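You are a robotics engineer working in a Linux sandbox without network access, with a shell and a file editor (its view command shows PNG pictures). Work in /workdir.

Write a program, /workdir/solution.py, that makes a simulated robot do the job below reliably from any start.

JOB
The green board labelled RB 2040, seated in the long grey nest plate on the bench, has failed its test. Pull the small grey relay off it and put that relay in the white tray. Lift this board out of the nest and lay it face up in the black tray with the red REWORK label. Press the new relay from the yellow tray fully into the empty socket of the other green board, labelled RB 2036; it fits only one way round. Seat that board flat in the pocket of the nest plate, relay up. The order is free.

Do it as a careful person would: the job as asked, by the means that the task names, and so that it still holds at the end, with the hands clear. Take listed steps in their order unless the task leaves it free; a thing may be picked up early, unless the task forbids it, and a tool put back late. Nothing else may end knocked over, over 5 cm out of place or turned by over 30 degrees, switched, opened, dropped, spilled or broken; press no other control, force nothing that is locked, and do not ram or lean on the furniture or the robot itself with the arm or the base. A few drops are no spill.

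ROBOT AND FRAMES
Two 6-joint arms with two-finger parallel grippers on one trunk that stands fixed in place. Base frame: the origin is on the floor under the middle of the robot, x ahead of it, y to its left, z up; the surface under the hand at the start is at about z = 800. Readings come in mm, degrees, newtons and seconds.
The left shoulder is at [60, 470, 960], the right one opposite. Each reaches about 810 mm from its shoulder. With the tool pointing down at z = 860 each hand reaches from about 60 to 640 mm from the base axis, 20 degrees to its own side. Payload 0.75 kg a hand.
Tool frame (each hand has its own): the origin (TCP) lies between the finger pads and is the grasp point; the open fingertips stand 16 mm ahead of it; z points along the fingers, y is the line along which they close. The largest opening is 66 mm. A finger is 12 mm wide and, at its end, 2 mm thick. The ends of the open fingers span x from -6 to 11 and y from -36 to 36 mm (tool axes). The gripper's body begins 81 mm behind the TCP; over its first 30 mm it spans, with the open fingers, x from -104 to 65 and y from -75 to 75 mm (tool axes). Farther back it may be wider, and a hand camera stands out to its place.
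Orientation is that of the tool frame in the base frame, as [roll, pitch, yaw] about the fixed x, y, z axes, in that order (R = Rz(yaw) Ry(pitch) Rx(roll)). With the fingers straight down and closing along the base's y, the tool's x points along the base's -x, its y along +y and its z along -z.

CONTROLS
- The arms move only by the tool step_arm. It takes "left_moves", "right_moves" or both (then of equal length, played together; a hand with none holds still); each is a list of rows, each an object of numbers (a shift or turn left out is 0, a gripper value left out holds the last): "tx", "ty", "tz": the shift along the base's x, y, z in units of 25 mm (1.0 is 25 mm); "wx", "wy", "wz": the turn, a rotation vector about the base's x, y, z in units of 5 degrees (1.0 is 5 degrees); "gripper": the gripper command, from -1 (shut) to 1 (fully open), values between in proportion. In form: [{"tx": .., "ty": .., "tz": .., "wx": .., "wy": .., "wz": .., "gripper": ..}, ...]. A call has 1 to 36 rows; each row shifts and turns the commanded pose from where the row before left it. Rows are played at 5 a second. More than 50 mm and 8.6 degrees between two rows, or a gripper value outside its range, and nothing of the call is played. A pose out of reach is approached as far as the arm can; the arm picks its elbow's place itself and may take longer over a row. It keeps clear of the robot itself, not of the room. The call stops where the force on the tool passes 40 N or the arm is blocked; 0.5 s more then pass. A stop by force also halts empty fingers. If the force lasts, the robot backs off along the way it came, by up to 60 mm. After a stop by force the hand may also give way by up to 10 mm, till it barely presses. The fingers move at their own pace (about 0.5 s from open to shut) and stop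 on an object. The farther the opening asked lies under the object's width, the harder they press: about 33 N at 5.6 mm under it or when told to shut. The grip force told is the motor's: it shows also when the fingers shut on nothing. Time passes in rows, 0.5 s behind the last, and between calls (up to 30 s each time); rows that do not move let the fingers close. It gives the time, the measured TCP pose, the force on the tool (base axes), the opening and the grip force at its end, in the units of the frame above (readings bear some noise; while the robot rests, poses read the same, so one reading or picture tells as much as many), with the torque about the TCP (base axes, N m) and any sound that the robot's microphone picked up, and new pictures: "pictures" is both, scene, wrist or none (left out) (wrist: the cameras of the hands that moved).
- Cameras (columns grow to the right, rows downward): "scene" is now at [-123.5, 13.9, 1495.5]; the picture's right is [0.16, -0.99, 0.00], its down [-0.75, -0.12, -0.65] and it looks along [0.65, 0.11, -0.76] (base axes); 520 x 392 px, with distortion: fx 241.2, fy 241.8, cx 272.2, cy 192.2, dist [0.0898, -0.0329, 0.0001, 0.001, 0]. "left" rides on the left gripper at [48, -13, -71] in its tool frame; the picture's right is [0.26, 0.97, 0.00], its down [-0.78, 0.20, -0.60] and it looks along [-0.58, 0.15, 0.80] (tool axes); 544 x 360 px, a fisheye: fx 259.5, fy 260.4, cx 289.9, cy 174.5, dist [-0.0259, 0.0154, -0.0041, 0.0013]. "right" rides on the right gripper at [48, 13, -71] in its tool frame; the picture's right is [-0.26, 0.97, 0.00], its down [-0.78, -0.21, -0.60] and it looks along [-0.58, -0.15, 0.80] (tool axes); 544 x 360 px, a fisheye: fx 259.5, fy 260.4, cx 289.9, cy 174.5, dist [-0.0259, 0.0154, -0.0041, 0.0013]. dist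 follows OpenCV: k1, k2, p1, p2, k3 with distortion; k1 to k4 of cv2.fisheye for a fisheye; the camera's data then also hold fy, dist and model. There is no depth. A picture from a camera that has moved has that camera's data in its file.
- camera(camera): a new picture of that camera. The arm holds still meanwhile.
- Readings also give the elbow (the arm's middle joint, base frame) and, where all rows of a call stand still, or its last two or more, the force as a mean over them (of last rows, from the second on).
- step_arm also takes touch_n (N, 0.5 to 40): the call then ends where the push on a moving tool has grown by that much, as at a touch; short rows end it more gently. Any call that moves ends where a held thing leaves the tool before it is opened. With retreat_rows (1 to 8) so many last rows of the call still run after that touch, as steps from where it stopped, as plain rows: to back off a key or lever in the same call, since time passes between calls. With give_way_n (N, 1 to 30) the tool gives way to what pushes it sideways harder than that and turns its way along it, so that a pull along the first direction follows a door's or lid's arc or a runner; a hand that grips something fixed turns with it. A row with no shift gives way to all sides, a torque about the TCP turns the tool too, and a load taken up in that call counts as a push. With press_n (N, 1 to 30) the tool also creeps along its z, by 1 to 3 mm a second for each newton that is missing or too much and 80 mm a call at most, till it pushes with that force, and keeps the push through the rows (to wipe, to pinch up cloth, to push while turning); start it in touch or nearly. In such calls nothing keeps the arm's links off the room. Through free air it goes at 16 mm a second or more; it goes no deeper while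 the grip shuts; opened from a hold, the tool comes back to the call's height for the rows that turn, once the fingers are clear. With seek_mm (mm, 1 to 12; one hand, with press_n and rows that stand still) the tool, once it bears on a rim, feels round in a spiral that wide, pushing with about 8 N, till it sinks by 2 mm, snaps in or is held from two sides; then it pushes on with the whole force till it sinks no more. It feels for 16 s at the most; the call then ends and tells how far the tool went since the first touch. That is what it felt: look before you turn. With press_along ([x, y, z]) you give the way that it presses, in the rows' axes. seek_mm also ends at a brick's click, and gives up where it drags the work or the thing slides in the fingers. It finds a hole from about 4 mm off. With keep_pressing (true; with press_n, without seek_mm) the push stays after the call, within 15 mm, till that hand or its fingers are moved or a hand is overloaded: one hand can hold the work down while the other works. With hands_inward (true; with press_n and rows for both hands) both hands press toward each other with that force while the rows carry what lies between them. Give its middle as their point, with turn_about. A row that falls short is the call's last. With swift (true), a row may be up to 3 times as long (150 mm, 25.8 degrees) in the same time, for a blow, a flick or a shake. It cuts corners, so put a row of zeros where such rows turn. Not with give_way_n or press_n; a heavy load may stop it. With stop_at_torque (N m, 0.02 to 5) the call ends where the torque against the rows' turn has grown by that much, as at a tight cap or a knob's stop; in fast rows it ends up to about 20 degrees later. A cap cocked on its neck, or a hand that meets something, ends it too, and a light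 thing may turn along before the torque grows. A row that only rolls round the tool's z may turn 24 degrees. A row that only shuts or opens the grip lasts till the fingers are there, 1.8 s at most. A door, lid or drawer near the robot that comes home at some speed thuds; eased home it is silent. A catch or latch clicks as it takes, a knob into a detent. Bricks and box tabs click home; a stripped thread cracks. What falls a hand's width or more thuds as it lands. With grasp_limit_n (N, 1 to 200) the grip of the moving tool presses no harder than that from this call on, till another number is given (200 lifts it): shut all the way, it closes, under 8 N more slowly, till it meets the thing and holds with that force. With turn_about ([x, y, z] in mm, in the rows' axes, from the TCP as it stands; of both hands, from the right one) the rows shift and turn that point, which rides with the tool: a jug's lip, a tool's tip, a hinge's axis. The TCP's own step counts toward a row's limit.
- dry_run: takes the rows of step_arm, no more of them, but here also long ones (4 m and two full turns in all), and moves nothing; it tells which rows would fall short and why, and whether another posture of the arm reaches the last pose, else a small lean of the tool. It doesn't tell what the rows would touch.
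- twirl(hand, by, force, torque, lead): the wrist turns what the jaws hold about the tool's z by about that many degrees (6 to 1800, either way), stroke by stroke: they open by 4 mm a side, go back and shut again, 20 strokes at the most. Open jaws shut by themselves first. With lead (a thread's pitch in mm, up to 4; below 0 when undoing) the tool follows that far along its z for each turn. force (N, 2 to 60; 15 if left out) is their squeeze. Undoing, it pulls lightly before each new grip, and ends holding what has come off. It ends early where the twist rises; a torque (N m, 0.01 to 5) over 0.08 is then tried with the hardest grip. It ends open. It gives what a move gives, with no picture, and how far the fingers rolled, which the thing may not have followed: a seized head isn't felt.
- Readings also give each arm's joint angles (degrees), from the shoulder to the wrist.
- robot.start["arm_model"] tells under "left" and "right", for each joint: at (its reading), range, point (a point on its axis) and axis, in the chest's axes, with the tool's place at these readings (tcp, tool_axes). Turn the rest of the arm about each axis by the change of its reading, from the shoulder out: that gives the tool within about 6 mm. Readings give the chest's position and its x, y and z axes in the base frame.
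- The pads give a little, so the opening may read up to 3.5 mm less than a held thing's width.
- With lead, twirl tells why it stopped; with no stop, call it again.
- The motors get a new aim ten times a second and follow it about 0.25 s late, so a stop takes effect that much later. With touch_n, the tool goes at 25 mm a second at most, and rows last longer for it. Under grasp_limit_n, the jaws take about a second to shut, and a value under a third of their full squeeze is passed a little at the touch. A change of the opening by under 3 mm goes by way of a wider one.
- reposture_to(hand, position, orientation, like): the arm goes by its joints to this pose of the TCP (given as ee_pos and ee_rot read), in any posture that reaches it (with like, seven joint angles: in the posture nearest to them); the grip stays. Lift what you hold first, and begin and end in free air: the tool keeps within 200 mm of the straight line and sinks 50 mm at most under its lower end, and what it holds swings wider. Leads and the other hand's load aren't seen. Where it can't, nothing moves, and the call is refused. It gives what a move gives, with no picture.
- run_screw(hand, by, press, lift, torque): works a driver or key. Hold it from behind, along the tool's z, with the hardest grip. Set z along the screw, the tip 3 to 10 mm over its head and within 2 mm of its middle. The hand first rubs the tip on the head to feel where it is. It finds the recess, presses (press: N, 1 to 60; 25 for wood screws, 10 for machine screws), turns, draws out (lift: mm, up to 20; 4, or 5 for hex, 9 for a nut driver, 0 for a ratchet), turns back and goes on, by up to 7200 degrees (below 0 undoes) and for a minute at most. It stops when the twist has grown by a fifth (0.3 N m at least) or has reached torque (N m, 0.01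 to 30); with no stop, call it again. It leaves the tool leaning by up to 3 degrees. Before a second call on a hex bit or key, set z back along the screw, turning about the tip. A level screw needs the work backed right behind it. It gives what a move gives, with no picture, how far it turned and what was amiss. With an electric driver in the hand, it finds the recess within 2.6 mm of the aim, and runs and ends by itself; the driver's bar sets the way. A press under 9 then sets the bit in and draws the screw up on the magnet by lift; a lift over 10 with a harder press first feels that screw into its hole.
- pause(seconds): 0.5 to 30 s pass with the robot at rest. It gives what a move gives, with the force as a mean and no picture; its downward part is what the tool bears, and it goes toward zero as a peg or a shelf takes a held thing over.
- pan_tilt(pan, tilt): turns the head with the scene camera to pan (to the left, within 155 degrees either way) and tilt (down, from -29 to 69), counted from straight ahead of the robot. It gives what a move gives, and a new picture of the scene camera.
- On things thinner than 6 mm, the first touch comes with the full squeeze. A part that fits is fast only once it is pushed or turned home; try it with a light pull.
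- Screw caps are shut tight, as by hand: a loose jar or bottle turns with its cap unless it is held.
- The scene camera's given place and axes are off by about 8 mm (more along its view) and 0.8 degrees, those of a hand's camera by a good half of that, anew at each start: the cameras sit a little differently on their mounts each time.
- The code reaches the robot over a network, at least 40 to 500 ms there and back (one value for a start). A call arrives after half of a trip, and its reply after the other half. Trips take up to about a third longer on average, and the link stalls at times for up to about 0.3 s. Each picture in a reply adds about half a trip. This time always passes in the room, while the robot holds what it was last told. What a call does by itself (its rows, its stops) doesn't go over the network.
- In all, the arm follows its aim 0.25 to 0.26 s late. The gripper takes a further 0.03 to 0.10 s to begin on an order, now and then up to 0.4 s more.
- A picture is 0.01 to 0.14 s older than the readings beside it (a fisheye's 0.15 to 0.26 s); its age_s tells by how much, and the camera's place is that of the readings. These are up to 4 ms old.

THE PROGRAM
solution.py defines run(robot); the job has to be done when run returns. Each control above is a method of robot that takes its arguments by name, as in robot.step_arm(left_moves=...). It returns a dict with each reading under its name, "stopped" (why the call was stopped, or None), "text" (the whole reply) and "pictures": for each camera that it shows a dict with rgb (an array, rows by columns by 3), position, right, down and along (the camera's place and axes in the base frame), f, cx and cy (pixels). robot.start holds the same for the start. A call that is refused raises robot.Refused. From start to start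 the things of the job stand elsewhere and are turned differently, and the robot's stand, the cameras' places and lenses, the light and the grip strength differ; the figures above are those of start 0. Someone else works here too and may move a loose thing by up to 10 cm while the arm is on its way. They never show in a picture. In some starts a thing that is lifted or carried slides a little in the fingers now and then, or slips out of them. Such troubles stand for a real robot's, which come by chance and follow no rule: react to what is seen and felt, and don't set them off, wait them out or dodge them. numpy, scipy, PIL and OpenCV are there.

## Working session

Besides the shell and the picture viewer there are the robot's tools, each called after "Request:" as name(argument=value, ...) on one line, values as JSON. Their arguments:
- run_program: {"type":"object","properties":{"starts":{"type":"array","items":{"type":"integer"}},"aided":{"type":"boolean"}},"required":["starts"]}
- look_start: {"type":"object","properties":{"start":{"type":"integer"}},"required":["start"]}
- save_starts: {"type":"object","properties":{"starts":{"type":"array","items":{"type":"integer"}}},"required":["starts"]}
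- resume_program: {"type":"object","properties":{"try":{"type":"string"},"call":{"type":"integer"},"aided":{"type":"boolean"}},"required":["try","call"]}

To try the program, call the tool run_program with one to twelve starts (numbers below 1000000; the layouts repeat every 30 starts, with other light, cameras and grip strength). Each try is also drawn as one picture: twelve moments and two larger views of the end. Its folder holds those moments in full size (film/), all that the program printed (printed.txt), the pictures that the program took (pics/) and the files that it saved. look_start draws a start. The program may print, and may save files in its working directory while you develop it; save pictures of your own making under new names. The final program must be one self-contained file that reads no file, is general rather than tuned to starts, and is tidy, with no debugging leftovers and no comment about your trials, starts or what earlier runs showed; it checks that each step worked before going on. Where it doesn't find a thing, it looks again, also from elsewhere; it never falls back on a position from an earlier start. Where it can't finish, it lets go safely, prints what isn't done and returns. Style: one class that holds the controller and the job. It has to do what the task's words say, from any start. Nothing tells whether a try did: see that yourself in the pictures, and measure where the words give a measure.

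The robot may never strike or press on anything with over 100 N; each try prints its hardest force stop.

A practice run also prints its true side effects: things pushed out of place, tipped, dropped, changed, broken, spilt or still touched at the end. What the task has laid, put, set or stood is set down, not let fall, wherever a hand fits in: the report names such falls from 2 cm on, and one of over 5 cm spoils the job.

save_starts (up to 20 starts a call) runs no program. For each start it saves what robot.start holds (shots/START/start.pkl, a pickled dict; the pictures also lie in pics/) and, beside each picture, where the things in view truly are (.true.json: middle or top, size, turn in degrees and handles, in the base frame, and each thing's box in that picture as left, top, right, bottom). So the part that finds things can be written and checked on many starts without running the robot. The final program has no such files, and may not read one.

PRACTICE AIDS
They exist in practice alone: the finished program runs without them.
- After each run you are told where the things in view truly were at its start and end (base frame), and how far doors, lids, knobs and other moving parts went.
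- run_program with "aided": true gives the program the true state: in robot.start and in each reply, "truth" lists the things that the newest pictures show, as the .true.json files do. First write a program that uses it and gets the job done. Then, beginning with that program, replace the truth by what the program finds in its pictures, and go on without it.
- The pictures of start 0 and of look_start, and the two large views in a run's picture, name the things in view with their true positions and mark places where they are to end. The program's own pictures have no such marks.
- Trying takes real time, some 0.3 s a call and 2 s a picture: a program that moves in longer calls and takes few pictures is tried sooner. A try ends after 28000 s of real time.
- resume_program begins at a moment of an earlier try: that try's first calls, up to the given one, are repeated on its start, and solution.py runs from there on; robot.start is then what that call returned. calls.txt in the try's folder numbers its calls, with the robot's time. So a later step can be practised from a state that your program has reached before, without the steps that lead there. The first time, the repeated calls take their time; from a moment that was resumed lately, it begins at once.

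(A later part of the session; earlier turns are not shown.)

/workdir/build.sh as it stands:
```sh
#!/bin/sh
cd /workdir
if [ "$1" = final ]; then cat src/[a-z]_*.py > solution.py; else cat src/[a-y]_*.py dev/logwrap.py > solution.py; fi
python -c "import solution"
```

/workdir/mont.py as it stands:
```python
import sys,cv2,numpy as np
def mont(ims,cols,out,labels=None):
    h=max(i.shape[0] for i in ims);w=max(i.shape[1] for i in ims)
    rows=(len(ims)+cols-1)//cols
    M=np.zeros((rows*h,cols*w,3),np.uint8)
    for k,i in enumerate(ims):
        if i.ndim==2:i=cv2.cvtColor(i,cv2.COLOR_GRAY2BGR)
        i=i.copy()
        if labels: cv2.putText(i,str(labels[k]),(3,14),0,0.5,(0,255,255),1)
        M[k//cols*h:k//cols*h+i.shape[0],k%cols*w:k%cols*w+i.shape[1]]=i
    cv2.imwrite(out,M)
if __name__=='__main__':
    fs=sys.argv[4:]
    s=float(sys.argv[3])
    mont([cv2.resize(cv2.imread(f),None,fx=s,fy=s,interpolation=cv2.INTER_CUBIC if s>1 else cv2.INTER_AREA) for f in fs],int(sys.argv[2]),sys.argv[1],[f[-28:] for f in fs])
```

```bash
cd /workdir; cat src/o_plan.py src/e_grips.py src/c_relay.py; cat dev/logwrap.py dev/sum.sh dev/sh.sh
```

```text
    # ------------------------------------------------------------ planning

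    def holder_of(self, name):
        return next((hand for hand, load in self.held.items() if load['name'] == name), None)

    def nearest_hand(self, place):
        return min(HANDS, key=lambda hand: norm(self.chain[hand]['shoulder'] - place[:3, 3]))

    def in_tray(self, colour, place, points=((0, 0, 0),)):
        return bool(np.all(abs(apply(inv(self.place[colour]) @ place, points)[:, :2]) < TRAYS[colour][:2]))

    def floor_at(self, place):
        """The height of what a thing at this place rests on."""
        if apart(place, self.place['nest']) < 50:
            return NESTED - BOARD_THICK
        if np.all(abs((inv(self.place['nest']) @ place)[:3, 3] - PLATE_MIDDLE)[:2] < PLATE_HALF):
            return BENCH + PLATE_THICK
        return BENCH + TRAY_FLOOR * any(self.in_tray(colour, place) for colour in TRAYS)

    def resting(self, name, place):
        """The pose of a thing that lies flat at or under this place."""
        return flat(*place[:2, 3], self.floor_at(place) + (BOARD_THICK if name in BOARDS else RELAY_HIGH), yaw_of(place))

    def obstacles(self, *without):
        """Points on the things that stand on the bench."""
        shapes = {colour: np.concatenate([frame_points(np.add(size[:2], doubt), np.arange(size[2], 0, -12)) for doubt in (-6, 4)])
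                  for colour, size in TRAYS.items()}
        shapes.update({'nest': NEST_PARTS, OLD_BOARD: BOARD_PARTS, NEW_BOARD: BOARD_PARTS})
        points = [apply(self.place[name], shape) for name, shape in shapes.items() if name in self.place and name not in without]
        return cKDTree(np.concatenate([np.zeros((1, 3))] + points))

    def room(self, hand, tools, obstacles):
        """The free distance around the hand at these poses: to things, bench, deck and the machine behind the nest."""
        balls = hand_balls(hand)
        places = ball_places(tools, balls)
        free = np.minimum(obstacles.query(places, distance_upper_bound=70)[0], places[..., 2] - BENCH + 30 * (balls[:, 2] > -40))
        free = np.minimum(free, norm(np.maximum(places[..., ::2] - (DECK_FRONT, DECK_TOP), 0), axis=-1))
        if 'nest' in self.place:
            free = np.minimum(free, self.place['nest'][0, 3] + 160 - places[..., 0])
        return (free - balls[:, 3]).min(-1)

    def elbow_room(self, hand, tools):
        """The free distance to the other hand as it stands."""
        return hands_apart(**{hand: tools, OTHER[hand]: self.tool(OTHER[hand])})

    def strain(self, hand, tools, obstacles):
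        """How awkward each of these poses is; infinite where it is out of reach or too tight."""
        angles = inverse(self.chain[hand], tools)
        spare = np.minimum(spare_angle(angles), spare_angle(inverse(self.chain[hand], shift(z=45) @ tools)))
        room = np.zeros(spare.shape)
        room[spare > 4] = self.room(hand, tools[spare > 4], obstacles)
        lean = np.degrees(np.arccos(np.clip(-tools[..., 2, 2], -1, 1)))
        slant = np.degrees(np.arccos(np.clip(tools[..., 2, :3] @ (0.456, 0, -0.89), -1, 1)))
        cost = (excess(lean, 30) + excess(slant - 50, 15) + excess(60 - angles[..., 2], 12)
                + excess(20 - spare, 10) + excess(18 - room, 6))
        for tool in self.shunned:
            cost += 4 * (turn_between(tools, tool) < 30) * (norm(tools[..., :3, 3] - tool[:3, 3], axis=-1) < 60)
        return np.where(room > 4, cost, np.inf)

    def grips(self, name):
        """The ways to grip a thing, in its own frame, and the half size of what the fingers close on."""
        if name not in BOARDS:
            return RELAY_GRIPS, RELAY_HALF
        return (SEATED @ RELAY_GRIPS, RELAY_HALF) if name in self.plugged else (SOCKET_GRIPS, SOCKET_HALF)

    def goals(self, name):
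        """The poses in which a thing may end."""
        if name == OLD_RELAY:
            spots = [self.place['white'] @ flat(x, y, TRAY_FLOOR + RELAY_HIGH, yaw)
                     for x, y in ((0, 0), (20, 0), (-20, 0), (0, 15), (0, -15)) for yaw in range(0, 360, 15)]
        elif name == OLD_BOARD:
            spots = [self.place['black'] @ flat(x, 0, TRAY_FLOOR + BOARD_THICK, yaw)
                     for x, yaw in grid((0, 25, -25, 50, -50), (0, 180))]
        else:
            spots = [self.place[NEW_BOARD] @ SEATED if name == NEW_RELAY else self.place['nest']]
        return np.array(spots)

    def free_spots(self, name):
        """Bare places between the arms where a thing can lie for a while."""
        area = BOARD_AREA * (1 if name in BOARDS else 0.5)
        xs = np.arange(BENCH_X[0] + 100, self.place['nest'][0, 3] + 30, 20)
        spots = np.array([self.resting(name, shift(x, y)) for x, y in grid(xs, np.arange(-220, 221, 20))])
        spots = np.concatenate([spots @ spin(z=yaw) for yaw in range(0, 360, 30)])
        spots = spots[at_places(self.bare, ball_places(spots, 1.15 * area)).mean(1) > 0.98]
        points = ball_places(spots, area)
        room = self.obstacles(name).query(points, distance_upper_bound=30)[0].min(1)
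        edges = [apply(self.place[board], BOARD_AREA) for board in BOARDS if board != name]
        edges = cKDTree(np.concatenate(edges + [apply(self.place['nest'], PLATE_EDGE)])[:, :2])
        return spots[(room > 16) & (edges.query(points[..., :2], distance_upper_bound=30)[0].min(1) > 13)]

    def carry_way(self, hand, name, in_hand, start, goal):
        """The lowest safe way of a held thing: the tool's poses above both ends, or None."""
        obstacles, board = self.obstacles(name), name in BOARDS
        line = cKDTree(np.linspace(start[:2, 3], goal[:2, 3], 50))
        passed = line.query(obstacles.data[:, :2])[0] < (80 if board else 40)
        level = obstacles.data[passed, 2].max(initial=BENCH) + (18 if board else RELAY_HIGH + 12)
        level = max(level, goal[2, 3] + 15)
        for extra in (0, 12, 25, 40):
            ends = [shift(z=level + extra - end[2, 3]) @ end @ inv(in_hand) for end in (start, goal)]
            path = straight_path(self.chain[hand], *ends)
            if path is not None:
                tools = np.array([forward(self.chain[hand], angles)[0] for angles in path[::4]])
                if self.room(hand, tools, obstacles).min() > 10:
                    return ends
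        return None

    def carry_costs(self, hand, name, grips, starts, goals):
        """For each start, goal and grip, how awkward it is to take a thing from the one to the other."""
        obstacles = self.obstacles(name)
        first, last = (self.strain(hand, ends[:, None] @ grips, obstacles) for ends in (starts, goals))
        if len(grips) == 1:
            first[:] = 0
        elif name not in BOARDS:
            first += 2 * abs(grips[:, 0, 1])                # a relay lies truer when it is gripped across
        return first[:, None] + last + excess(turn_between(starts[:, None], goals), 150)[..., None]

    def plan_carry(self, name, goals):
        """Hand, grip and target that bring a thing to one of the goals, or else to a spot from which it can go on."""
        grips, holder, spots = self.grips(name)[0], self.holder_of(name), self.free_spots(name)
        start = self.load_pose(holder) if holder else self.place[name]
        onward = np.min([self.carry_costs(hand, name, grips, spots, goals).min((1, 2)) for hand in HANDS], axis=0)
        direct = np.inf if name == NEW_RELAY and tilt_of(start) > 20 else 0
        targets, extra = np.r_[goals, spots], np.r_[np.full(len(goals), direct), onward + 6]
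        options = []
        for hand, choice in [(holder, inv(self.held[holder]['pose'])[None])] if holder else product(HANDS, [grips]):
            cost = self.carry_costs(hand, name, choice, start[None], targets)[0] + extra[:, None]
            options += [(cost[i, g], hand, choice[g], i) for i, g in np.argwhere(np.isfinite(cost))]
        for _, hand, grip, i in sorted(options, key=lambda option: option[0])[:300]:
            if self.carry_way(hand, name, inv(grip), start, targets[i]):
                return hand, grip, targets[i], i < len(goals)
        raise Trouble(f'no hand can take {name} to its place')

    def plan_pull(self):
        """Where the old board is to lie for the pull, the hand that pulls, its grip, and the other hand's hold."""
        board, obstacles = self.place[OLD_BOARD], self.obstacles(OLD_BOARD)
        grips, in_tray = SEATED @ RELAY_GRIPS, self.goals(OLD_BOARD)
        spots = np.concatenate([[board], in_tray, self.free_spots(OLD_BOARD)])
        onward = np.min([self.carry_costs(h, OLD_BOARD, SOCKET_GRIPS, spots, in_tray).min((1, 2)) for h in HANDS], axis=0)
        detour = np.where([self.in_tray('black', spot) for spot in spots], 0, np.minimum(6 + onward, 25))
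        detour[1:] += 4 + np.minimum(np.min([self.carry_costs(h, OLD_BOARD, grips, board[None], spots[1:])[0].min(1)
                                             for h in HANDS], axis=0), 15) / 2
        detour[0] += 12 * (apart(board, self.place['nest']) < 50)      # on the sprung probes a board rocks when held
        best = np.inf, None
        for puller, holder in OTHER.items():
            room = np.min([hands_apart(**{puller: shift(z=z) @ grips[:, None], holder: HOLDS}) for z in (0, 18, 36)], axis=0)
            pair = np.where(room > 10, excess(30 - room, 8), np.inf) + excess(0.6 - leverage(HOLDS), 0.25)
            balls = hand_balls(holder)
            room = (cKDTree(BOARD_PARTS).query(ball_places(HOLDS, balls))[0] - balls[:, 3]).min(1)
            pair += np.where(room > 6, excess(14 - room, 4), np.inf)
            pull = self.carry_costs(puller, OLD_BOARD, RELAY_GRIPS, spots @ SEATED, self.goals(OLD_RELAY)[:24]).min(1) + detour[:, None]
            for i in np.argsort(pull.min(1)):
                if pull[i].min() < best[0]:
                    cost = pull[i][:, None] + pair + self.strain(holder, spots[i] @ HOLDS, obstacles)
                    g, h = np.unravel_index(cost.argmin(), cost.shape)
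                    if cost[g, h] < best[0]:
                        best = cost[g, h], (spots[i], puller, grips[g], HOLDS[h])
        if not best[1]:
            raise Trouble('both hands cannot get at the old board together')
        return best[1]

# ---------------------------------------------------------------- grips, holds and obstacles

def block_grips(middle, leans):
    """Poses of the tool that grip an upright block across or along, with the fingers' lowest corner at middle's height."""
    return np.array([hand_at(np.add(middle, (0, 0, TIP_HALF * abs(np.sin(np.radians(lean))))), yaw, lean)
                     for yaw, lean in grid((0, 90, 180, 270), leans)])


def frame_points(half, heights):
    """Points along the four walls of a box."""
    xs, ys = (np.linspace(-h, h, int(h / 4) + 2) for h in half)
    return np.r_[grid(xs, ys[[0, -1]], heights), grid(xs[[0, -1]], ys, heights)]


SOCKET_HALF = np.array([16.25, 8.2])
RELAY_GRIPS = block_grips((0, 0, -6.7), np.arange(-48, 49, 8))
SOCKET_GRIPS = block_grips((18.15, 4, 0.8), np.arange(-16, 17, 8))
HOLDS = np.array([hand_at((x, y, 0), yaw, lean)          # shut fingers that hold a board down beside its parts
                  for x, y in ((-12, -16), (-12, 22), (2, -19), (20, -20), (20, 26), (41, -16), (41, 22))
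                  for yaw, lean in grid(np.arange(0, 360, 20), (-46, -34, -20, 25, 42))])
BOARD_PARTS = np.r_[grid((-43,), (-14, -7, 0, 7, 14), (9,)), grid((-28,), (-4, 8), (9,)), grid((6, 18, 30), (4,), (13,))]
BOARD_AREA = grid(np.linspace(-50, 50, 11), np.linspace(-35, 35, 8), [0])
NESTED = BENCH + 11.6                                    # height of the upper face of a board in the nest
NEST_PARTS = np.r_[frame_points((56, 41), (-4, 3)), grid((160, 170), (65, 75), (0, 12)), grid((-200, -190), (-70, -60), (0, 12))]
PLATE_HALF, PLATE_MIDDLE, PLATE_THICK = (212, 100), np.array([-30, 0, 0]), 3.0
PLATE_EDGE = frame_points(PLATE_HALF, [-9]) + PLATE_MIDDLE


def excess(amount, scale):
    return (np.maximum(amount, 0) / scale) ** 2


def leverage(holds):
    """The pull on the relay that each hold bears, for a push of one, before the board tips over an edge."""
    points, relay = ball_places(holds, TIP[None])[:, 0, :2], SEATED[:2, 3]
    return np.minimum((BOARD_HALF + points) / (BOARD_HALF + relay), (BOARD_HALF - points) / (BOARD_HALF - relay)).min(1)


def apart(a, b):
    """The level distance between two poses."""
    return norm(a[:2, 3] - b[:2, 3])


def leans(angle):
    """Turns that tip a thing by this angle to each of its sides."""
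    return [spin(angle * x, angle * y) for x, y in ((0, -1), (0, 1), (1, 0), (-1, 0))]


def levelled(m):
    return flat(*m[:3, 3], yaw_of(m))


def turn_between(a, b):
    """The angle between poses, or arrays of poses."""
    return np.degrees(np.arccos(np.clip(((a[..., :3, :3] * b[..., :3, :3]).sum((-1, -2)) - 1) / 2, -1, 1)))


# ---------------------------------------------------------------- the relays
# Relay frame: origin in the middle of the top, x along the print. The notch for the socket's key is at -x.

RELAY_HALF = np.array([14.0, 6.0])
RELAY_HIGH = 12.0
SEATED = shift(18, 4, 13.88)          # a relay that is fully home, in its board's frame
PRINT = (                             # the strokes of "24 V 8 A"
    ((-11.35, 1.15), (-10.85, 1.6), (-10.05, 1.75), (-9.3, 1.5), (-9.2, 0.85), (-9.6, 0.2), (-11.35, -1.4), (-9, -1.45)),
    ((-6.35, -1.55), (-6.35, 1.75), (-6.7, 1.7), (-8.3, -0.65), (-5.5, -0.65)),
    ((-3.4, 1.8), (-2.15, -1.5), (-1.85, -1.5), (-0.55, 1.8)),
    ((4.45, 0.2), (3.6, 0.55), (3.5, 1.3), (4.45, 1.7), (5.4, 1.3), (5.3, 0.55), (4.45, 0.2), (3.45, -0.3),
     (3.45, -1.05), (4.45, -1.5), (5.5, -1.05), (5.5, -0.3), (4.45, 0.2)),
    ((7.85, -1.55), (9.1, 1.75), (9.5, 1.75), (10.85, -1.55)), ((8.3, -0.5), (10.3, -0.5)))


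def print_canvas(sigma):
    """A picture of the print, 20 pixels to the millimetre, under a blur of sigma millimetres."""
    canvas = np.zeros((320, 640), np.float32)
    strokes = [np.round(20 * np.add(stroke, (16, 8))).astype(np.int32) for stroke in PRINT]
    cv2.polylines(canvas, strokes, False, 1.0, 15)
    return blur(canvas, 20 * sigma)


def print_at(canvas, points):
    return sample(canvas, 20 * (points[..., :2] + (16, 8)))


def fit_relay(pic, seen, spread):
    """Refines a relay's pose in the camera's frame on its print; gives the pose and the correlation.

    spread tells how far each shift and turn, in the relay's own axes, may be off."""
    points = grid(np.arange(-12.6, 12.3, 0.35), np.arange(-3.4, 3.7, 0.35), [0])
    shown = sample(pic['open'], project(pic, apply(seen, points))) > 0.99
    if shown.mean() < 0.6:
        return seen, 0.0
    points, start = points[shown], seen
    x, y = points[:, 0], points[:, 1]
    shading = np.linalg.qr(np.c_[x ** 0, x, x * x, x ** 3, y, x * y])[0]

    def contrast(values):
        values = values - shading @ (shading.T @ values)
        return values / (values.std() + 1e-6)

    for sigma in (1.5, 0.6):
        grey = blur(grey_of(pic), sigma).astype(float)
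        wanted = contrast(print_at(print_canvas(np.hypot(sigma, 0.9) * norm(seen[:3, 3]) / pic['f']), points))

        def misses(v):
            pixels = project(pic, apply(seen @ from_vector(v), points))
            return contrast(ndimage.map_coordinates(grey, pixels.T[::-1], order=1, mode='nearest')) - wanted

        seen = seen @ from_vector(solve(misses, 6, 0.7, lambda v: to_vector(inv(start) @ seen @ from_vector(v)) / spread, 6))
    return seen, 1 - (misses(np.zeros(6)) ** 2).mean() / 2


def search_relays(pic, guess, radius, turns, count):
    """Relays within radius of a guessed pose in the camera's frame, and turned from it in one of these ways.

    Gives pose and correlation of the count likeliest."""
    cell, eye = 0.5, inv(guess)[:3, 3]
    across = np.arange(-radius - 16, radius + 16.1, cell)
    view = sample(grey_of(pic), project(pic, apply(guess, grid(across, across, [0])))).reshape(len(across), -1)
    view = blur(view, 0.8) - blur(view, 3.0)
    patch = grid(np.arange(-16, 16.1, cell), np.arange(-16, 16.1, cell), [0]).reshape(65, 65, 3)
    canvas, guesses = print_canvas(0.9 * norm(eye) / pic['f']), []
    for turn, scale in product(turns, (0.96, 1.0, 1.04)):
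        origin, points = apply(inv(turn), eye), apply(inv(turn), patch / scale)
        if origin[2] < 0.3 * norm(eye):
            continue
        points = origin + (points - origin) * origin[2] / np.maximum(origin[2] - points[..., 2:], 1)
        window = (abs(points[..., :2]) < (12.7, 3.8)).all(-1).astype(np.float32)
        pattern = print_at(canvas, points)
        pattern = (blur(pattern, 0.8) - blur(pattern, 3.0)) * window
        energy = cv2.matchTemplate(view * view + 0.5, window, cv2.TM_CCORR)
        match = cv2.matchTemplate(view, pattern / norm(pattern), cv2.TM_CCORR) / np.sqrt(np.maximum(energy, 1))
        for i, j in np.argwhere((match == cv2.dilate(match, np.ones((31, 31)))) & (match > 0.4)):
            place = np.array([i * cell - radius, j * cell - radius, 0])
            guesses.append((match[i, j], guess @ shift(*eye + (place - eye) / scale) @ turn))
    guesses.sort(key=lambda found: -found[0])
    return [fit_relay(pic, seen, [3, 3, 2, 0.05, 0.05, 5]) for _, seen in guesses[:count]]


def body_light(pic, seen):
    """How bright the picture is, on a log scale, where a relay at this pose would have its dark body."""
    points = grid(np.linspace(-12, 12, 7), (-4.5, 0, 4.5), (-1.5, -6, -10.5))
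    return np.log(sample(grey_of(pic), project(pic, apply(seen, points))) + 30).mean()


def relay_height(pic):
    """How far the relay on the board in this picture stands above its seat, and how well its print shows."""
    seen, match = fit_relay(pic, pic['board'] @ SEATED, [0.3, 0.3, 3, 0.05, 0.05, 2])
    return (inv(pic['board'] @ SEATED) @ seen)[2, 3], match




import pickle, traceback, time as _time
np.set_printoptions(precision=1,suppress=True,linewidth=200)
SHORT={'relay board':'OB','empty-socket board':'NB','weighing tray':'white','rework tray':'black','relay tray':'yellow'}
def P(M):
    if isinstance(M,np.ndarray) and M.shape==(4,4):
        if M[2,2]<-0.3:
            d=M@shift(*TIP)@inv(DOWN);y,p,r=Rotation.from_matrix(d[:3,:3]).as_euler('ZYX',degrees=True);return 'H(%.1f,%.1f,%.1f y%.0f p%.0f r%.0f)'%(*d[:3,3],y,p,r)
        return '(%.1f,%.1f,%.1f y%.1f t%.1f)'%(*M[:3,3],yaw_of(M),tilt_of(M))
    if isinstance(M,np.ndarray): return str(M) if M.size<=6 else '..'
    if isinstance(M,(tuple,list)): return ' '.join(P(m) for m in M)
    if isinstance(M,dict) or M is None: return ''
    if isinstance(M,float): return '%.2f'%M
    return str(M).replace('board RB 2040','OB').replace('board RB 2036','NB')
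class Logged:
    def __init__(s,robot):
        s.r=robot;s.start=robot.start;s.Refused=robot.Refused;s.log=[dict(robot.start,fn='start')];s.truth={};s.job=None;s.out=open('dbg.txt','w');s.take(robot.start)
    def take(s,o):
        rel=sorted((*t['centre'],t['yaw'],t['tilt']) for t in o.get('truth') or [] if t['name']=='plug-in relay')
        for t in o.get('truth') or []:
            n=SHORT.get(t['name'])
            if n:
                v=(*t.get('centre',t.get('top'))[:2+(n in('OB','NB'))],t['yaw'],t.get('tilt',0))
                if n not in s.truth or abs(np.subtract(v,s.truth[n])).max()>1.5: s.say('   TRUE',n,' '.join('%g'%x for x in v));s.truth[n]=v
        known=s.truth.setdefault('relays',[])
        for v in rel:
            if not any(abs(np.subtract(v,k)).max()<1.5 for k in known): known.append(v);s.say('   TRUE relay',' '.join('%g'%x for x in v))
    def say(s,*a):
        print(len(s.log)-1,*a,file=s.out);s.out.flush()
    def __getattr__(s,name):
        f=getattr(s.r,name)
        def g(**kw):
            o=f(**kw)
            d=dict(o,fn=name,kw=kw,stack=[f.name for f in traceback.extract_stack()[-14:-1] if f.name!='traced'])
            if s.job is not None: d['state']=pickle.dumps({k:v for k,v in s.job.__dict__.items() if k not in('robot','now','bare') and not callable(v)})
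            s.log.append(d);s.take(o)
            if o.get('stopped'): s.say('STOP',o['stopped'],d['stack'][-5:])
            for k in o:
                if 'hear' in k or 'reach' in k or 'note' in k: s.say('NOTE',k,o[k])
            return o
        return g
    def save(s): pickle.dump(s.log,open('log.pkl','wb'));s.out.close()
def trace(j,r,name,after=lambda *a:''):
    f=getattr(j,name,None)
    if f is None: return
    def traced(*a,**k):
        try: o=f(*a,**k)
        except Trouble as e:
            if not hasattr(e,'told'): e.told=1;r.say('TROUBLE',name,e)
            raise
        r.say(name,P(a),'->',P(o),P(after(*a)));return o
    setattr(j,name,traced)
def traces(j,r):
    for n in 'survey plan_pull plan_carry look_over locate set_aside relay_offset let_go remove_old_relay rework_old_board fit_new_relay seat_new_board find_mount seat_offset'.split(): trace(j,r,n)
    for n in('move','travel'): trace(j,r,n,lambda h,G,*a:(between(G@shift(*TIP),j.tool(h)@shift(*TIP)),'F',np.array(j.now[h+'_wrist_force']).round().astype(int)))
    trace(j,r,'see',lambda h,n,*a:j.place[n])
    trace(j,r,'see_load',lambda h:(j.load_pose(h),inv(j.held[h]['pose']),j.gap(h)))
    trace(j,r,'pick',lambda h,*a:j.gap(h));trace(j,r,'nudge',lambda h,*a:j.tool(h))
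def run(robot):
    r=Logged(robot);j=RelayJob(r);r.job=j;traces(j,r)
    try: j.work()
    except Exception: r.say(traceback.format_exc());raise
    finally: r.save()
#!/bin/sh
# short summary of a run batch
for d in /workdir/runs/$1_start*; do echo "== $(basename $d) calls $(tail -1 $d/dbg.txt | cut -d' ' -f1) off $(grep -c relay_offset $d/dbg.txt) seat $(grep -c seat_offset $d/dbg.txt) last $(grep seat_offset $d/dbg.txt | tail -1 | cut -d'>' -f2)"; grep -E "TROUBLE|STOP|NOTE|Error" $d/dbg.txt | grep -vE "heard (snap|pop)$" | cut -c1-${2:-170} | head -${3:-8}; done
#!/bin/sh
awk -v a=$2 -v b=$3 '$1>=a && $1<=b' /workdir/runs/$1/dbg.txt | grep -E "${4:-.}" | sed -E 's/ +/ /g; s/\[ ?([^ ]+ [^ ]+ [^ ]+) [^]]*\] F/[\1] F/' | cut -c1-${5:-140}
```

```bash
cd /workdir; ./build.sh && echo ok
```

```text
ok
```

Request:
run_program(starts=[4,10,13], aided=true)

```text
start 4: the program ran to its end; ended at 578 s after 201 calls; force stops 0; side effects: none; picture: runs/019_start4/film.png
truly, at the start (base frame, mm): relay board middle [500.0, 193.0, 816.0], turned 90.0 degrees; plug-in relay middle [496.0, 211.0, 820.0], turned 90.0 degrees; weighing tray middle [294.0, 241.0, 817.0], turned -126.0 degrees; rework tray top [330.0, -27.0, 804.0], turned 90.0 degrees; empty-socket board middle [290.0, 445.0, 806.0], turned 7.0 degrees; grey nest pocket top [500.0, 193.0, 809.0], turned 90.0 degrees; rework tray middle [330.0, -27.0, 811.0], turned 90.0 degrees; relay tray middle [430.0, 473.0, 809.0], turned 90.0 degrees; plug-in relay middle [445.0, 448.0, 810.0], turned 90.0 degrees; start button middle [555.0, 497.0, 860.0], slid to -0.0 (shut 0.0, open 4.0); reset button middle [555.0, 555.0, 860.0], slid to -0.0 (shut 0.0, open 4.0); emergency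 stop button middle [620.0, 505.0, 878.0], slid to 0.0 (shut 0.0, open 8.0); mode dial middle [580.0, 630.0, 864.0], turned to 0.0 degrees (shut 0.0, open 120.0); nest plate middle [500.0, 163.0, 812.0], turned 90.0 degrees; tester power switch middle [580.0, 698.0, 864.0], turned to 60.0 degrees (shut 0.0, open 60.0)
truly, at the end (base frame, mm): relay board middle [313.0, 1.0, 810.0], turned -87.0 degrees; plug-in relay middle [304.0, 248.0, 810.0], turned -94.0 degrees; weighing tray middle [295.0, 240.0, 817.0], turned -126.0 degrees; rework tray top [330.0, -27.0, 804.0], turned 90.0 degrees; empty-socket board middle [501.0, 193.0, 816.0], turned 90.0 degrees; grey nest pocket top [500.0, 193.0, 809.0], turned 90.0 degrees; relay tray middle [430.0, 473.0, 809.0], turned 90.0 degrees; lid valve lever middle [552.0, -495.0, 896.0], turned to -25.0 degrees (shut -25.0, open 25.0); start button middle [555.0, 497.0, 860.0], slid to -0.0 (shut 0.0, open 4.0); reset button middle [555.0, 555.0, 860.0], slid to -0.0 (shut 0.0, open 4.0); plug-in relay middle [497.0, 211.0, 820.0], turned 90.0 degrees; emergency stop button middle [620.0, 505.0, 878.0], slid to 0.0 (shut 0.0, open 8.0); mode dial middle [580.0, 630.0, 864.0], turned to 0.0 degrees (shut 0.0, open 120.0); tool drawer middle [408.0, -460.0, 617.0], slid to 0.0 (shut 0.0, open 380.0); nest plate middle [500.0, 163.0, 812.0], turned 90.0 degrees; tester power switch middle [580.0, 698.0, 864.0], turned to 60.0 degrees (shut 0.0, open 60.0)
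truly, parts that move: start button slides from 0 (shut) to 4 (open) mm: -0 at the start, -0 to -0 on the way, -0 at the end; reset button slides from 0 (shut) to 4 (open) mm: -0 at the start, -0 to -0 on the way, -0 at the end; emergency stop button slides from 0 (shut) to 8 (open) mm: 0 at the start, 0 to 0 on the way, 0 at the end; mode dial turns from 0 (shut) to 120 (open) degrees: 0 at the start, 0 to 0 on the way, 0 at the end; tester power switch turns from 0 (shut) to 60 (open) degrees: 60 at the start, 60 to 60 on the way, 60 at the end; lid valve lever turns from -25 (shut) to 25 (open) degrees: -25 at the start, -25 to -25 on the way, -25 at the end; tool drawer slides from 0 (shut) to 380 (open) mm: 0 at the start, 0 to 0 on the way, 0 at the end; outer clamp bar turns from 0 (shut) to 88 (open) degrees: 0 at the start, 0 to 0 on the way, 0 at the end
Trouble: board RB 2040 slipped out of the left hand
Trouble: board RB 2036 slipped out of the left hand
Done: putting the old relay in the white tray
Done: laying board RB 2040 in the black tray
Done: pressing the new relay into board RB 2036
Done: seating board RB 2036 in the nest

start 10: the program ran to its end; ended at 666 s after 219 calls; force stops 0; side effects: none; picture: runs/019_start10/film.png
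truly, at the start (base frame, mm): relay board middle [500.0, 129.0, 816.0], turned 90.0 degrees; plug-in relay middle [496.0, 147.0, 820.0], turned 90.0 degrees; weighing tray middle [296.0, 128.0, 817.0], turned 170.0 degrees; rework tray top [330.0, -91.0, 804.0], turned 90.0 degrees; empty-socket board middle [263.0, 380.0, 806.0], turned -89.0 degrees; grey nest pocket top [500.0, 129.0, 809.0], turned 90.0 degrees; lid valve lever middle [552.0, -445.0, 896.0], turned to -25.0 degrees (shut -25.0, open 25.0); plug-in relay middle [445.0, 384.0, 810.0], turned 90.0 degrees; relay tray middle [430.0, 409.0, 809.0], turned 90.0 degrees; start button middle [555.0, 547.0, 860.0], slid to -0.0 (shut 0.0, open 4.0); tool drawer middle [408.0, -410.0, 617.0], slid to 0.0 (shut 0.0, open 380.0); nest plate middle [500.0, 99.0, 812.0], turned 90.0 degrees; emergency stop button middle [620.0, 555.0, 878.0], slid to 0.0 (shut 0.0, open 8.0); reset button middle [555.0, 605.0, 860.0], slid to -0.0 (shut 0.0, open 4.0)
truly, at the end (base frame, mm): relay board middle [338.0, -88.0, 810.0], turned 89.0 degrees; plug-in relay middle [318.0, 130.0, 810.0], turned 78.0 degrees; weighing tray middle [308.0, 152.0, 817.0], turned 170.0 degrees; rework tray top [330.0, -91.0, 804.0], turned 90.0 degrees; empty-socket board middle [501.0, 129.0, 816.0], turned 90.0 degrees; grey nest pocket top [500.0, 129.0, 809.0], turned 90.0 degrees; relay tray middle [430.0, 409.0, 809.0], turned 90.0 degrees; lid valve lever middle [552.0, -445.0, 896.0], turned to -25.0 degrees (shut -25.0, open 25.0); start button middle [555.0, 547.0, 860.0], slid to -0.0 (shut 0.0, open 4.0); reset button middle [555.0, 605.0, 860.0], slid to -0.0 (shut 0.0, open 4.0); emergency stop button middle [620.0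, 555.0, 878.0], slid to 0.0 (shut 0.0, open 8.0); rework tray middle [330.0, -91.0, 811.0], turned 90.0 degrees; mode dial middle [580.0, 680.0, 864.0], turned to 0.0 degrees (shut 0.0, open 120.0); tool drawer middle [408.0, -410.0, 617.0], slid to 0.0 (shut 0.0, open 380.0); plug-in relay middle [497.0, 147.0, 820.0], turned 90.0 degrees
truly, parts that move: lid valve lever turns from -25 (shut) to 25 (open) degrees: -25 at the start, -25 to -25 on the way, -25 at the end; start button slides from 0 (shut) to 4 (open) mm: -0 at the start, -0 to -0 on the way, -0 at the end; tool drawer slides from 0 (shut) to 380 (open) mm: 0 at the start, 0 to 0 on the way, 0 at the end; emergency stop button slides from 0 (shut) to 8 (open) mm: 0 at the start, 0 to 0 on the way, 0 at the end; reset button slides from 0 (shut) to 4 (open) mm: -0 at the start, -0 to -0 on the way, -0 at the end; mode dial turns from 0 (shut) to 120 (open) degrees: 0 at the start, 0 to 0 on the way, 0 at the end; acrylic lid turns from 0 (shut) to 80 (open) degrees: -0 at the start, -0 to -0 on the way, -0 at the end; outer clamp bar turns from 0 (shut) to 88 (open) degrees: 0 at the start, 0 to 0 on the way, 0 at the end
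Trouble: the new relay is not fully home
Trouble: the new relay does not show under the left hand
Done: putting the old relay in the white tray
Done: laying board RB 2040 in the black tray
Done: pressing the new relay into board RB 2036
Done: seating board RB 2036 in the nest

start 13: the program ran to its end; ended at 473 s after 167 calls; force stops 0; side effects: none; picture: runs/019_start13/film.png
truly, at the start (base frame, mm): relay board middle [550.0, 135.0, 816.0], turned 90.0 degrees; weighing tray middle [370.0, 135.0, 817.0], turned 90.0 degrees; rework tray top [380.0, -85.0, 804.0], turned 90.0 degrees; empty-socket board middle [354.0, 273.0, 806.0], turned -28.0 degrees; grey nest pocket top [550.0, 135.0, 809.0], turned 90.0 degrees; rework tray middle [380.0, -85.0, 811.0], turned 90.0 degrees; plug-in relay middle [495.0, 390.0, 810.0], turned 90.0 degrees; relay tray middle [480.0, 415.0, 809.0], turned 90.0 degrees; start button middle [605.0, 547.0, 860.0], slid to -0.0 (shut 0.0, open 4.0); nest plate middle [550.0, 105.0, 812.0], turned 90.0 degrees; reset button middle [605.0, 605.0, 860.0], slid to -0.0 (shut 0.0, open 4.0); emergency stop button middle [670.0, 555.0, 878.0], slid to 0.0 (shut 0.0, open 8.0); mode dial middle [630.0, 680.0, 864.0], turned to 0.0 degrees (shut 0.0, open 120.0)
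truly, at the end (base frame, mm): relay board middle [374.0, -41.0, 810.0], turned 93.0 degrees; plug-in relay middle [368.0, 110.0, 810.0], turned 91.0 degrees; weighing tray middle [370.0, 135.0, 817.0], turned 90.0 degrees; rework tray top [380.0, -85.0, 804.0], turned 90.0 degrees; empty-socket board middle [549.0, 136.0, 816.0], turned 89.0 degrees; grey nest pocket top [550.0, 135.0, 809.0], turned 90.0 degrees; relay tray middle [480.0, 415.0, 809.0], turned 90.0 degrees; lid valve lever middle [602.0, -445.0, 896.0], turned to -25.0 degrees (shut -25.0, open 25.0); rework tray middle [380.0, -85.0, 811.0], turned 90.0 degrees
truly, parts that move: start button slides from 0 (shut) to 4 (open) mm: -0 at the start, -0 to -0 on the way, -0 at the end; reset button slides from 0 (shut) to 4 (open) mm: -0 at the start, -0 to -0 on the way, -0 at the end; emergency stop button slides from 0 (shut) to 8 (open) mm: 0 at the start, 0 to 0 on the way, 0 at the end; mode dial turns from 0 (shut) to 120 (open) degrees: 0 at the start, 0 to 0 on the way, 0 at the end; lid valve lever turns from -25 (shut) to 25 (open) degrees: -25 at the start, -25 to -25 on the way, -25 at the end; acrylic lid turns from 0 (shut) to 80 (open) degrees: -0 at the start, -0 to -0 on the way, -0 at the end; outer clamp bar turns from 0 (shut) to 88 (open) degrees: 0 at the start, 0 to 0 on the way, 0 at the end; outer toggle clamp turns from 0 (shut) to 58 (open) degrees: -0 at the start, -0 to -0 on the way, -0 at the end
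Done: putting the old relay in the white tray
Done: laying board RB 2040 in the black tray
Done: pressing the new relay into board RB 2036
Done: seating board RB 2036 in the nest
```

```bash
cd /workdir; dev/sum.sh 019; grep -n "TROUBLE" runs/019_start10/dbg.txt
```

```text
== 019_start10 calls 219 off 8 seat 5 last  (-0.2,-0.9,-0.3 y0.1 t0.3) 
125 TROUBLE fit_new_relay the new relay is not fully home
140 TROUBLE pick the new relay does not show under the left hand
== 019_start13 calls 167 off 5 seat 5 last  (0.6,0.3,0.1 y-0.6 t0.4) 
== 019_start4 calls 201 off 4 seat 6 last  (0.1,-0.8,-0.1 y-0.2 t0.3) 
25 STOP stopped in row 14 (left hand): the held thing left the tool; the commanded pose is now the measured one ['take_over', 'carry', 'move', 'follow', 'send']
25 TROUBLE move board RB 2040 slipped out of the left hand
160 STOP stopped in row 14 (left hand): the held thing left the tool; the commanded pose is now the measured one ['take_over', 'carry', 'move', 'follow', 'send']
160 TROUBLE move board RB 2036 slipped out of the left hand
177:125 TROUBLE fit_new_relay the new relay is not fully home
195:140 TROUBLE pick the new relay does not show under the left hand
```

```bash
cd /workdir; dev/sh.sh 019_start10 96 175 "TRUE|TROUBLE|see|offset|locate|plan|let_go|pick" 150
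```

```text
97 see left the new relay -> True (452.2,383.7,814.5 y89.2 t0.0)
99 pick left the new relay H(0.0,0.0,-5.4 y0 p16 r0) -> 11.60
100 TRUE relay 446 385 835 90 0
101 TRUE relay 274 362 839 -82 0
102 TRUE relay 268 361 838 -89 0
104 see_load left -> (275.0,361.0,842.7 y-89.7 t0.4) H(0.2,-0.1,-5.2 y0 p16 r0) 11.60
104 see left NB -> True (270.0,380.0,800.4 y-89.9 t0.0)
104 relay_offset left -> (0.9,1.0,28.3 y0.1 t0.7) 
105 TRUE relay 267 362 827 -89 0
106 see_load left -> (273.5,362.1,831.9 y-90.0 t0.3) H(0.2,-0.1,-5.2 y0 p16 r0) 11.60
106 see left NB -> True (269.8,379.8,800.4 y-90.0 t0.0)
106 relay_offset left -> (-0.4,-0.3,17.5 y-0.1 t0.4) 
107 TRUE relay 266 363 822 -89 0
108 TRUE relay 268 362 810 -89 7
109 see_load left -> (275.4,360.4,811.4 y-91.0 t0.4) H(-1.6,-0.7,-2.4 y1 p16 r0) 11.60
109 see left NB -> True (270.2,380.5,800.4 y-89.9 t0.0)
109 relay_offset left -> (2.1,1.1,-2.9 y-1.1 t0.3) 
111 TRUE relay 268 363 810 -89 5
112 TRUE relay 266 364 817 -89 5
113 see_load left -> (272.8,362.0,819.4 y-90.8 t0.6) H(-1.1,-0.5,-3.7 y1 p16 r0) 11.60
113 see left NB -> True (269.7,380.6,800.5 y-90.2 t0.0)
113 relay_offset left -> (0.6,-0.8,5.0 y-0.6 t0.7) 
116 TRUE relay 268 363 811 -88 0
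118 let_go left -> 
120 see left NB -> True (269.6,380.7,800.2 y-90.1 t0.0)
122 see left NB -> True (269.5,380.8,800.4 y-90.0 t0.0)
125 see left NB -> True (269.9,381.9,800.5 y-90.0 t0.0)
125 locate NB -> 
125 TROUBLE fit_new_relay the new relay is not fully home
129 see left NB -> True (270.8,381.1,800.5 y-90.0 t0.0)
131 see left NB -> True (270.9,381.5,800.6 y-90.0 t0.0)
134 see left NB -> True (269.7,380.9,800.7 y-90.0 t0.0)
134 locate NB -> 
136 see left the new relay -> True (274.1,363.2,815.9 y-89.4 t0.0)
136 locate the new relay -> 
136 plan_carry the new relay .. -> left H(0.0,0.0,-5.4 y0 p16 r0) (273.7,362.9,814.6 y-90.0 t0.0) True 
138 see left the new relay -> True (274.8,362.9,814.7 y-89.7 t30.0)
140 see left the new relay -> False (274.8,362.9,814.7 y-89.7 t30.0)
140 TROUBLE pick the new relay does not show under the left hand
144 see left NB -> True (271.1,381.0,800.5 y-90.0 t0.0)
146 see left NB -> True (270.9,381.5,800.6 y-90.0 t0.0)
149 see left NB -> True (269.8,381.1,800.9 y-89.9 t0.0)
149 locate NB -> 
151 see left the new relay -> True (274.4,363.2,816.2 y-89.2 t0.0)
151 locate the new relay -> 
151 plan_carry the new relay .. -> left H(0.0,0.0,-5.4 y0 p16 r0) (273.9,363.1,814.8 y-89.9 t0.0) True 
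153 see left the new relay -> True (274.9,362.9,815.8 y-89.2 t0.0)
155 see left the new relay -> True (274.9,363.0,816.1 y-89.4 t0.0)
157 pick left the new relay H(0.0,0.0,-5.4 y0 p16 r0) -> 11.70
158 TRUE relay 267 364 829 -88 1
159 TRUE relay 267 363 833 -89 0
161 see_load left -> (274.3,362.6,837.7 y-90.2 t0.3) H(-1.1,-0.1,-4.9 y-0 p16 r-0) 11.70
161 see left NB -> True (270.5,380.8,800.6 y-90.1 t0.0)
161 relay_offset left -> (0.3,-0.1,23.2 y-0.1 t0.5) 
162 TRUE relay 266 365 827 -89 0
163 see_load left -> (272.8,364.8,831.9 y-89.9 t0.1) H(-1.1,-0.1,-4.9 y-0 p16 r-0) 11.70
163 see left NB -> True (270.4,381.0,800.8 y-90.1 t0.0)
163 relay_offset left -> (-1.8,-1.4,17.2 y0.1 t0.4) 
164 TRUE relay 268 363 822 -89 0
165 TRUE NB 263 382 806 -89 0
165 TRUE relay 267 364 809 -89 0
166 see_load left -> (274.8,363.9,814.2 y-90.0 t0.3) H(-1.1,-0.1,-4.9 y-0 p16 r-0) 11.70
166 see left NB -> True (270.8,382.0,800.7 y-90.2 t0.0)
166 relay_offset left -> (0.1,0.1,-0.4 y0.2 t0.2) 
168 TRUE NB 264 384 806 -89 0
168 TRUE relay 268 366 809 -89 0
169 TRUE NB 266 384 814 -89 0
169 TRUE relay 270 366 818 -89 0
170 see_load left -> (277.6,364.6,822.8 y-89.8 t0.3) H(-1.1,-0.2,-4.9 y-0 p16 r-0) 11.70
170 see left NB -> True (274.1,382.4,809.6 y-90.1 t0.0)
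170 relay_offset left -> (0.1,0.1,-0.4 y0.2 t0.1) 
171 TRUE NB 267 383 806 -89 0
171 TRUE relay 271 365 809 -89 0
175 let_go left -> 
```

```bash
cd /workdir; cat dev/lib.py; cat dev/t_rel3.py; cat dev/resume.py; ls runs | awk -F_ '{print $1}' | uniq -c | tr '\n' ' '; du -sh runs
```

```text
import os;os.environ['OPENBLAS_NUM_THREADS']='1'
import glob,pickle,sys,json,time
sys.path.insert(0,'/workdir')
from mont import mont
_s=''.join(open(_f).read() for _f in sorted(glob.glob('/workdir/src/[a-y]_*.py')));open('/tmp/all.py','w').write(_s);exec(compile(_s,'/tmp/all.py','exec'))
np.set_printoptions(precision=2,suppress=True,linewidth=200)
def load(run): return pickle.load(open(f'/workdir/runs/{run}/log.pkl','rb'))
def gam(im,g=0.65): return (255*(np.clip(im,0,255)/255.)**g).astype('uint8')
def bgr(im): return np.ascontiguousarray(im[...,::-1])
def campose(c): return pose(np.c_[c['right'],c['down'],c['along']],c['position'])
def tool(o,h): return pose(Rotation.from_euler('xyz',o[h+'_ee_rot'],degrees=True).as_matrix(),o[h+'_ee_pos'])
def ortho(M): return pose(Rotation.from_matrix(M[:3,:3]).as_matrix(),M[:3,3])
def up(c,s=2,g=0.65): return cv2.resize(bgr(gam(c['rgb'],g)),None,fx=s,fy=s,interpolation=cv2.INTER_CUBIC)
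def dots(im,uv,s=2,col=(0,0,255),r=1):
    for u in np.reshape(uv,(-1,2)):cv2.circle(im,tuple(np.round((u+.5)*s-.5).astype(int).tolist()),r,col,-1)
def rect(c,M,x0,x1,y0,y1,res,z=0,img=None):
    X,Y=np.meshgrid(np.arange(x0,x1+1e-6,res),np.arange(y1,y0-1e-6,-res))
    return sample(c['rgb'] if img is None else img,project(c,apply(M,np.stack([X,Y,X*0+z],-1))),cv2.INTER_CUBIC)
def plot(series,title='',W=750,H=230):
    im=np.full((H,W,3),255,np.uint8);lo=min(np.nanmin(s) for s in series);hi=max(np.nanmax(s) for s in series)+1e-6
    st=10**np.floor(np.log10((hi-lo)/2));st*=[1,2,5][int((hi-lo)/st>8)+int((hi-lo)/st>16)]
    Y=lambda v:int(H-10-(v-lo)/(hi-lo)*(H-20));n=max(len(s) for s in series);X=lambda i:int(45+i*(W-50)/n)
    for v in np.arange(np.ceil(lo/st)*st,hi,st):cv2.line(im,(45,Y(v)),(W,Y(v)),(220,220,220));cv2.putText(im,'%g'%round(v,3),(0,Y(v)+4),0,.4,(0,0,0))
    for i in range(0,n,10):cv2.line(im,(X(i),0),(X(i),H),(230,230,230))
    for s,c in zip(series,[(200,0,0),(0,0,220),(0,150,0),(0,150,200),(150,0,150),(0,0,0)]):cv2.polylines(im,[np.array([(X(i),Y(v)) for i,v in enumerate(s)])],False,c,1,cv2.LINE_AA)
    cv2.putText(im,title,(50,14),0,.5,(0,0,0));return im
def handpic(L,k,h=None):
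    """picture k with pose/open from the job state after it"""
    o=L[k];h=h or [x for x in HANDS if x in o['pictures']][0];st=pickle.loads(L[min(k+1,len(L)-1)]['state'])
    c=dict(o['pictures'][h]);prev=[p for p in L[:k+1] if h+'_ee_pos' in p][-1]
    if h not in st['mount']: return None
    ch=st['chain'][h];read=given_pose(c)@inv(mean_pose(st['given'][h]))
    c['pose']=forward(ch,inverse(ch,read)+st['offsets'][h])[0]@st['mount'][h];c['open']=open_view(c,st['mount'][h],prev[h+'_finger_gap']);c['st']=st;c['hand']=h
    return c
from lib import *
import lib
D=[d for d in pickle.load(open('set.pkl','rb')) if d['n']>=22 and d['tag']=='b1']
G=np.c_[grid(np.arange(3,34.),np.arange(-3,12.)),np.full(31*15,14.)]
D=[d for d in D if sample(d['pic']['open'],project(d['pic'],apply(d['S'],G))).mean()>.8 and norm(apply(d['S'],[18,4,14]))<150]
P0=PRINT
for sy in (1,):
    lib.PRINT=[np.array(s)*[1,sy] for s in P0]
    for sp in (0.02,3):
        E=np.array([np.r_[to_vector(inv(d['S']@SEATED)@f[0]),f[1]] for d in D[::2] for f in [fit_relay(d['pic'],d['S']@SEATED,[3,3,3,sp,sp,5])]])
        print(sy,sp,len(E),E.mean(0).round(3).tolist(),E.std(0))
"""python resume.py RUN CALL bodyfile : solution.py that restores the job state before call CALL+1 and runs body(j,r)"""
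import sys,pickle,base64,zlib,subprocess
run,k,body=sys.argv[1],int(sys.argv[2]),open(sys.argv[3]).read()
subprocess.run('/workdir/build.sh',check=True)
L=pickle.load(open(f'/workdir/runs/{run}/log.pkl','rb'))
blob=base64.b64encode(zlib.compress(pickle.dumps((L[k+1]['state'],{a:b for a,b in [p for p in L[:k+1] if 'left_ee_pos' in p][-1].items() if a not in('pictures','state','truth')},L[0]['arm_model'])))).decode()
open('/workdir/solution.py','a').write(f'''
def run(robot):
    import base64,zlib
    st,now,model=pickle.loads(zlib.decompress(base64.b64decode({blob!r})))
    r=Logged(robot);r.start=dict(now,arm_model=model);j=RelayJob(r);r.job=j;j.__dict__.update(pickle.loads(st));r.log[0].update(r.start)
    traces(j,r)
    try: body(j,r)
    except Exception: r.say(traceback.format_exc());raise
    finally: r.save()
'''+body)
      1 002       1 003       1 004       6 005       1 006       1 007       2 008       1 009       1 010       1 011       2 012       1 013       1 014       3 015       6 016       1 017       7 018       3 019 1.5G	runs
```

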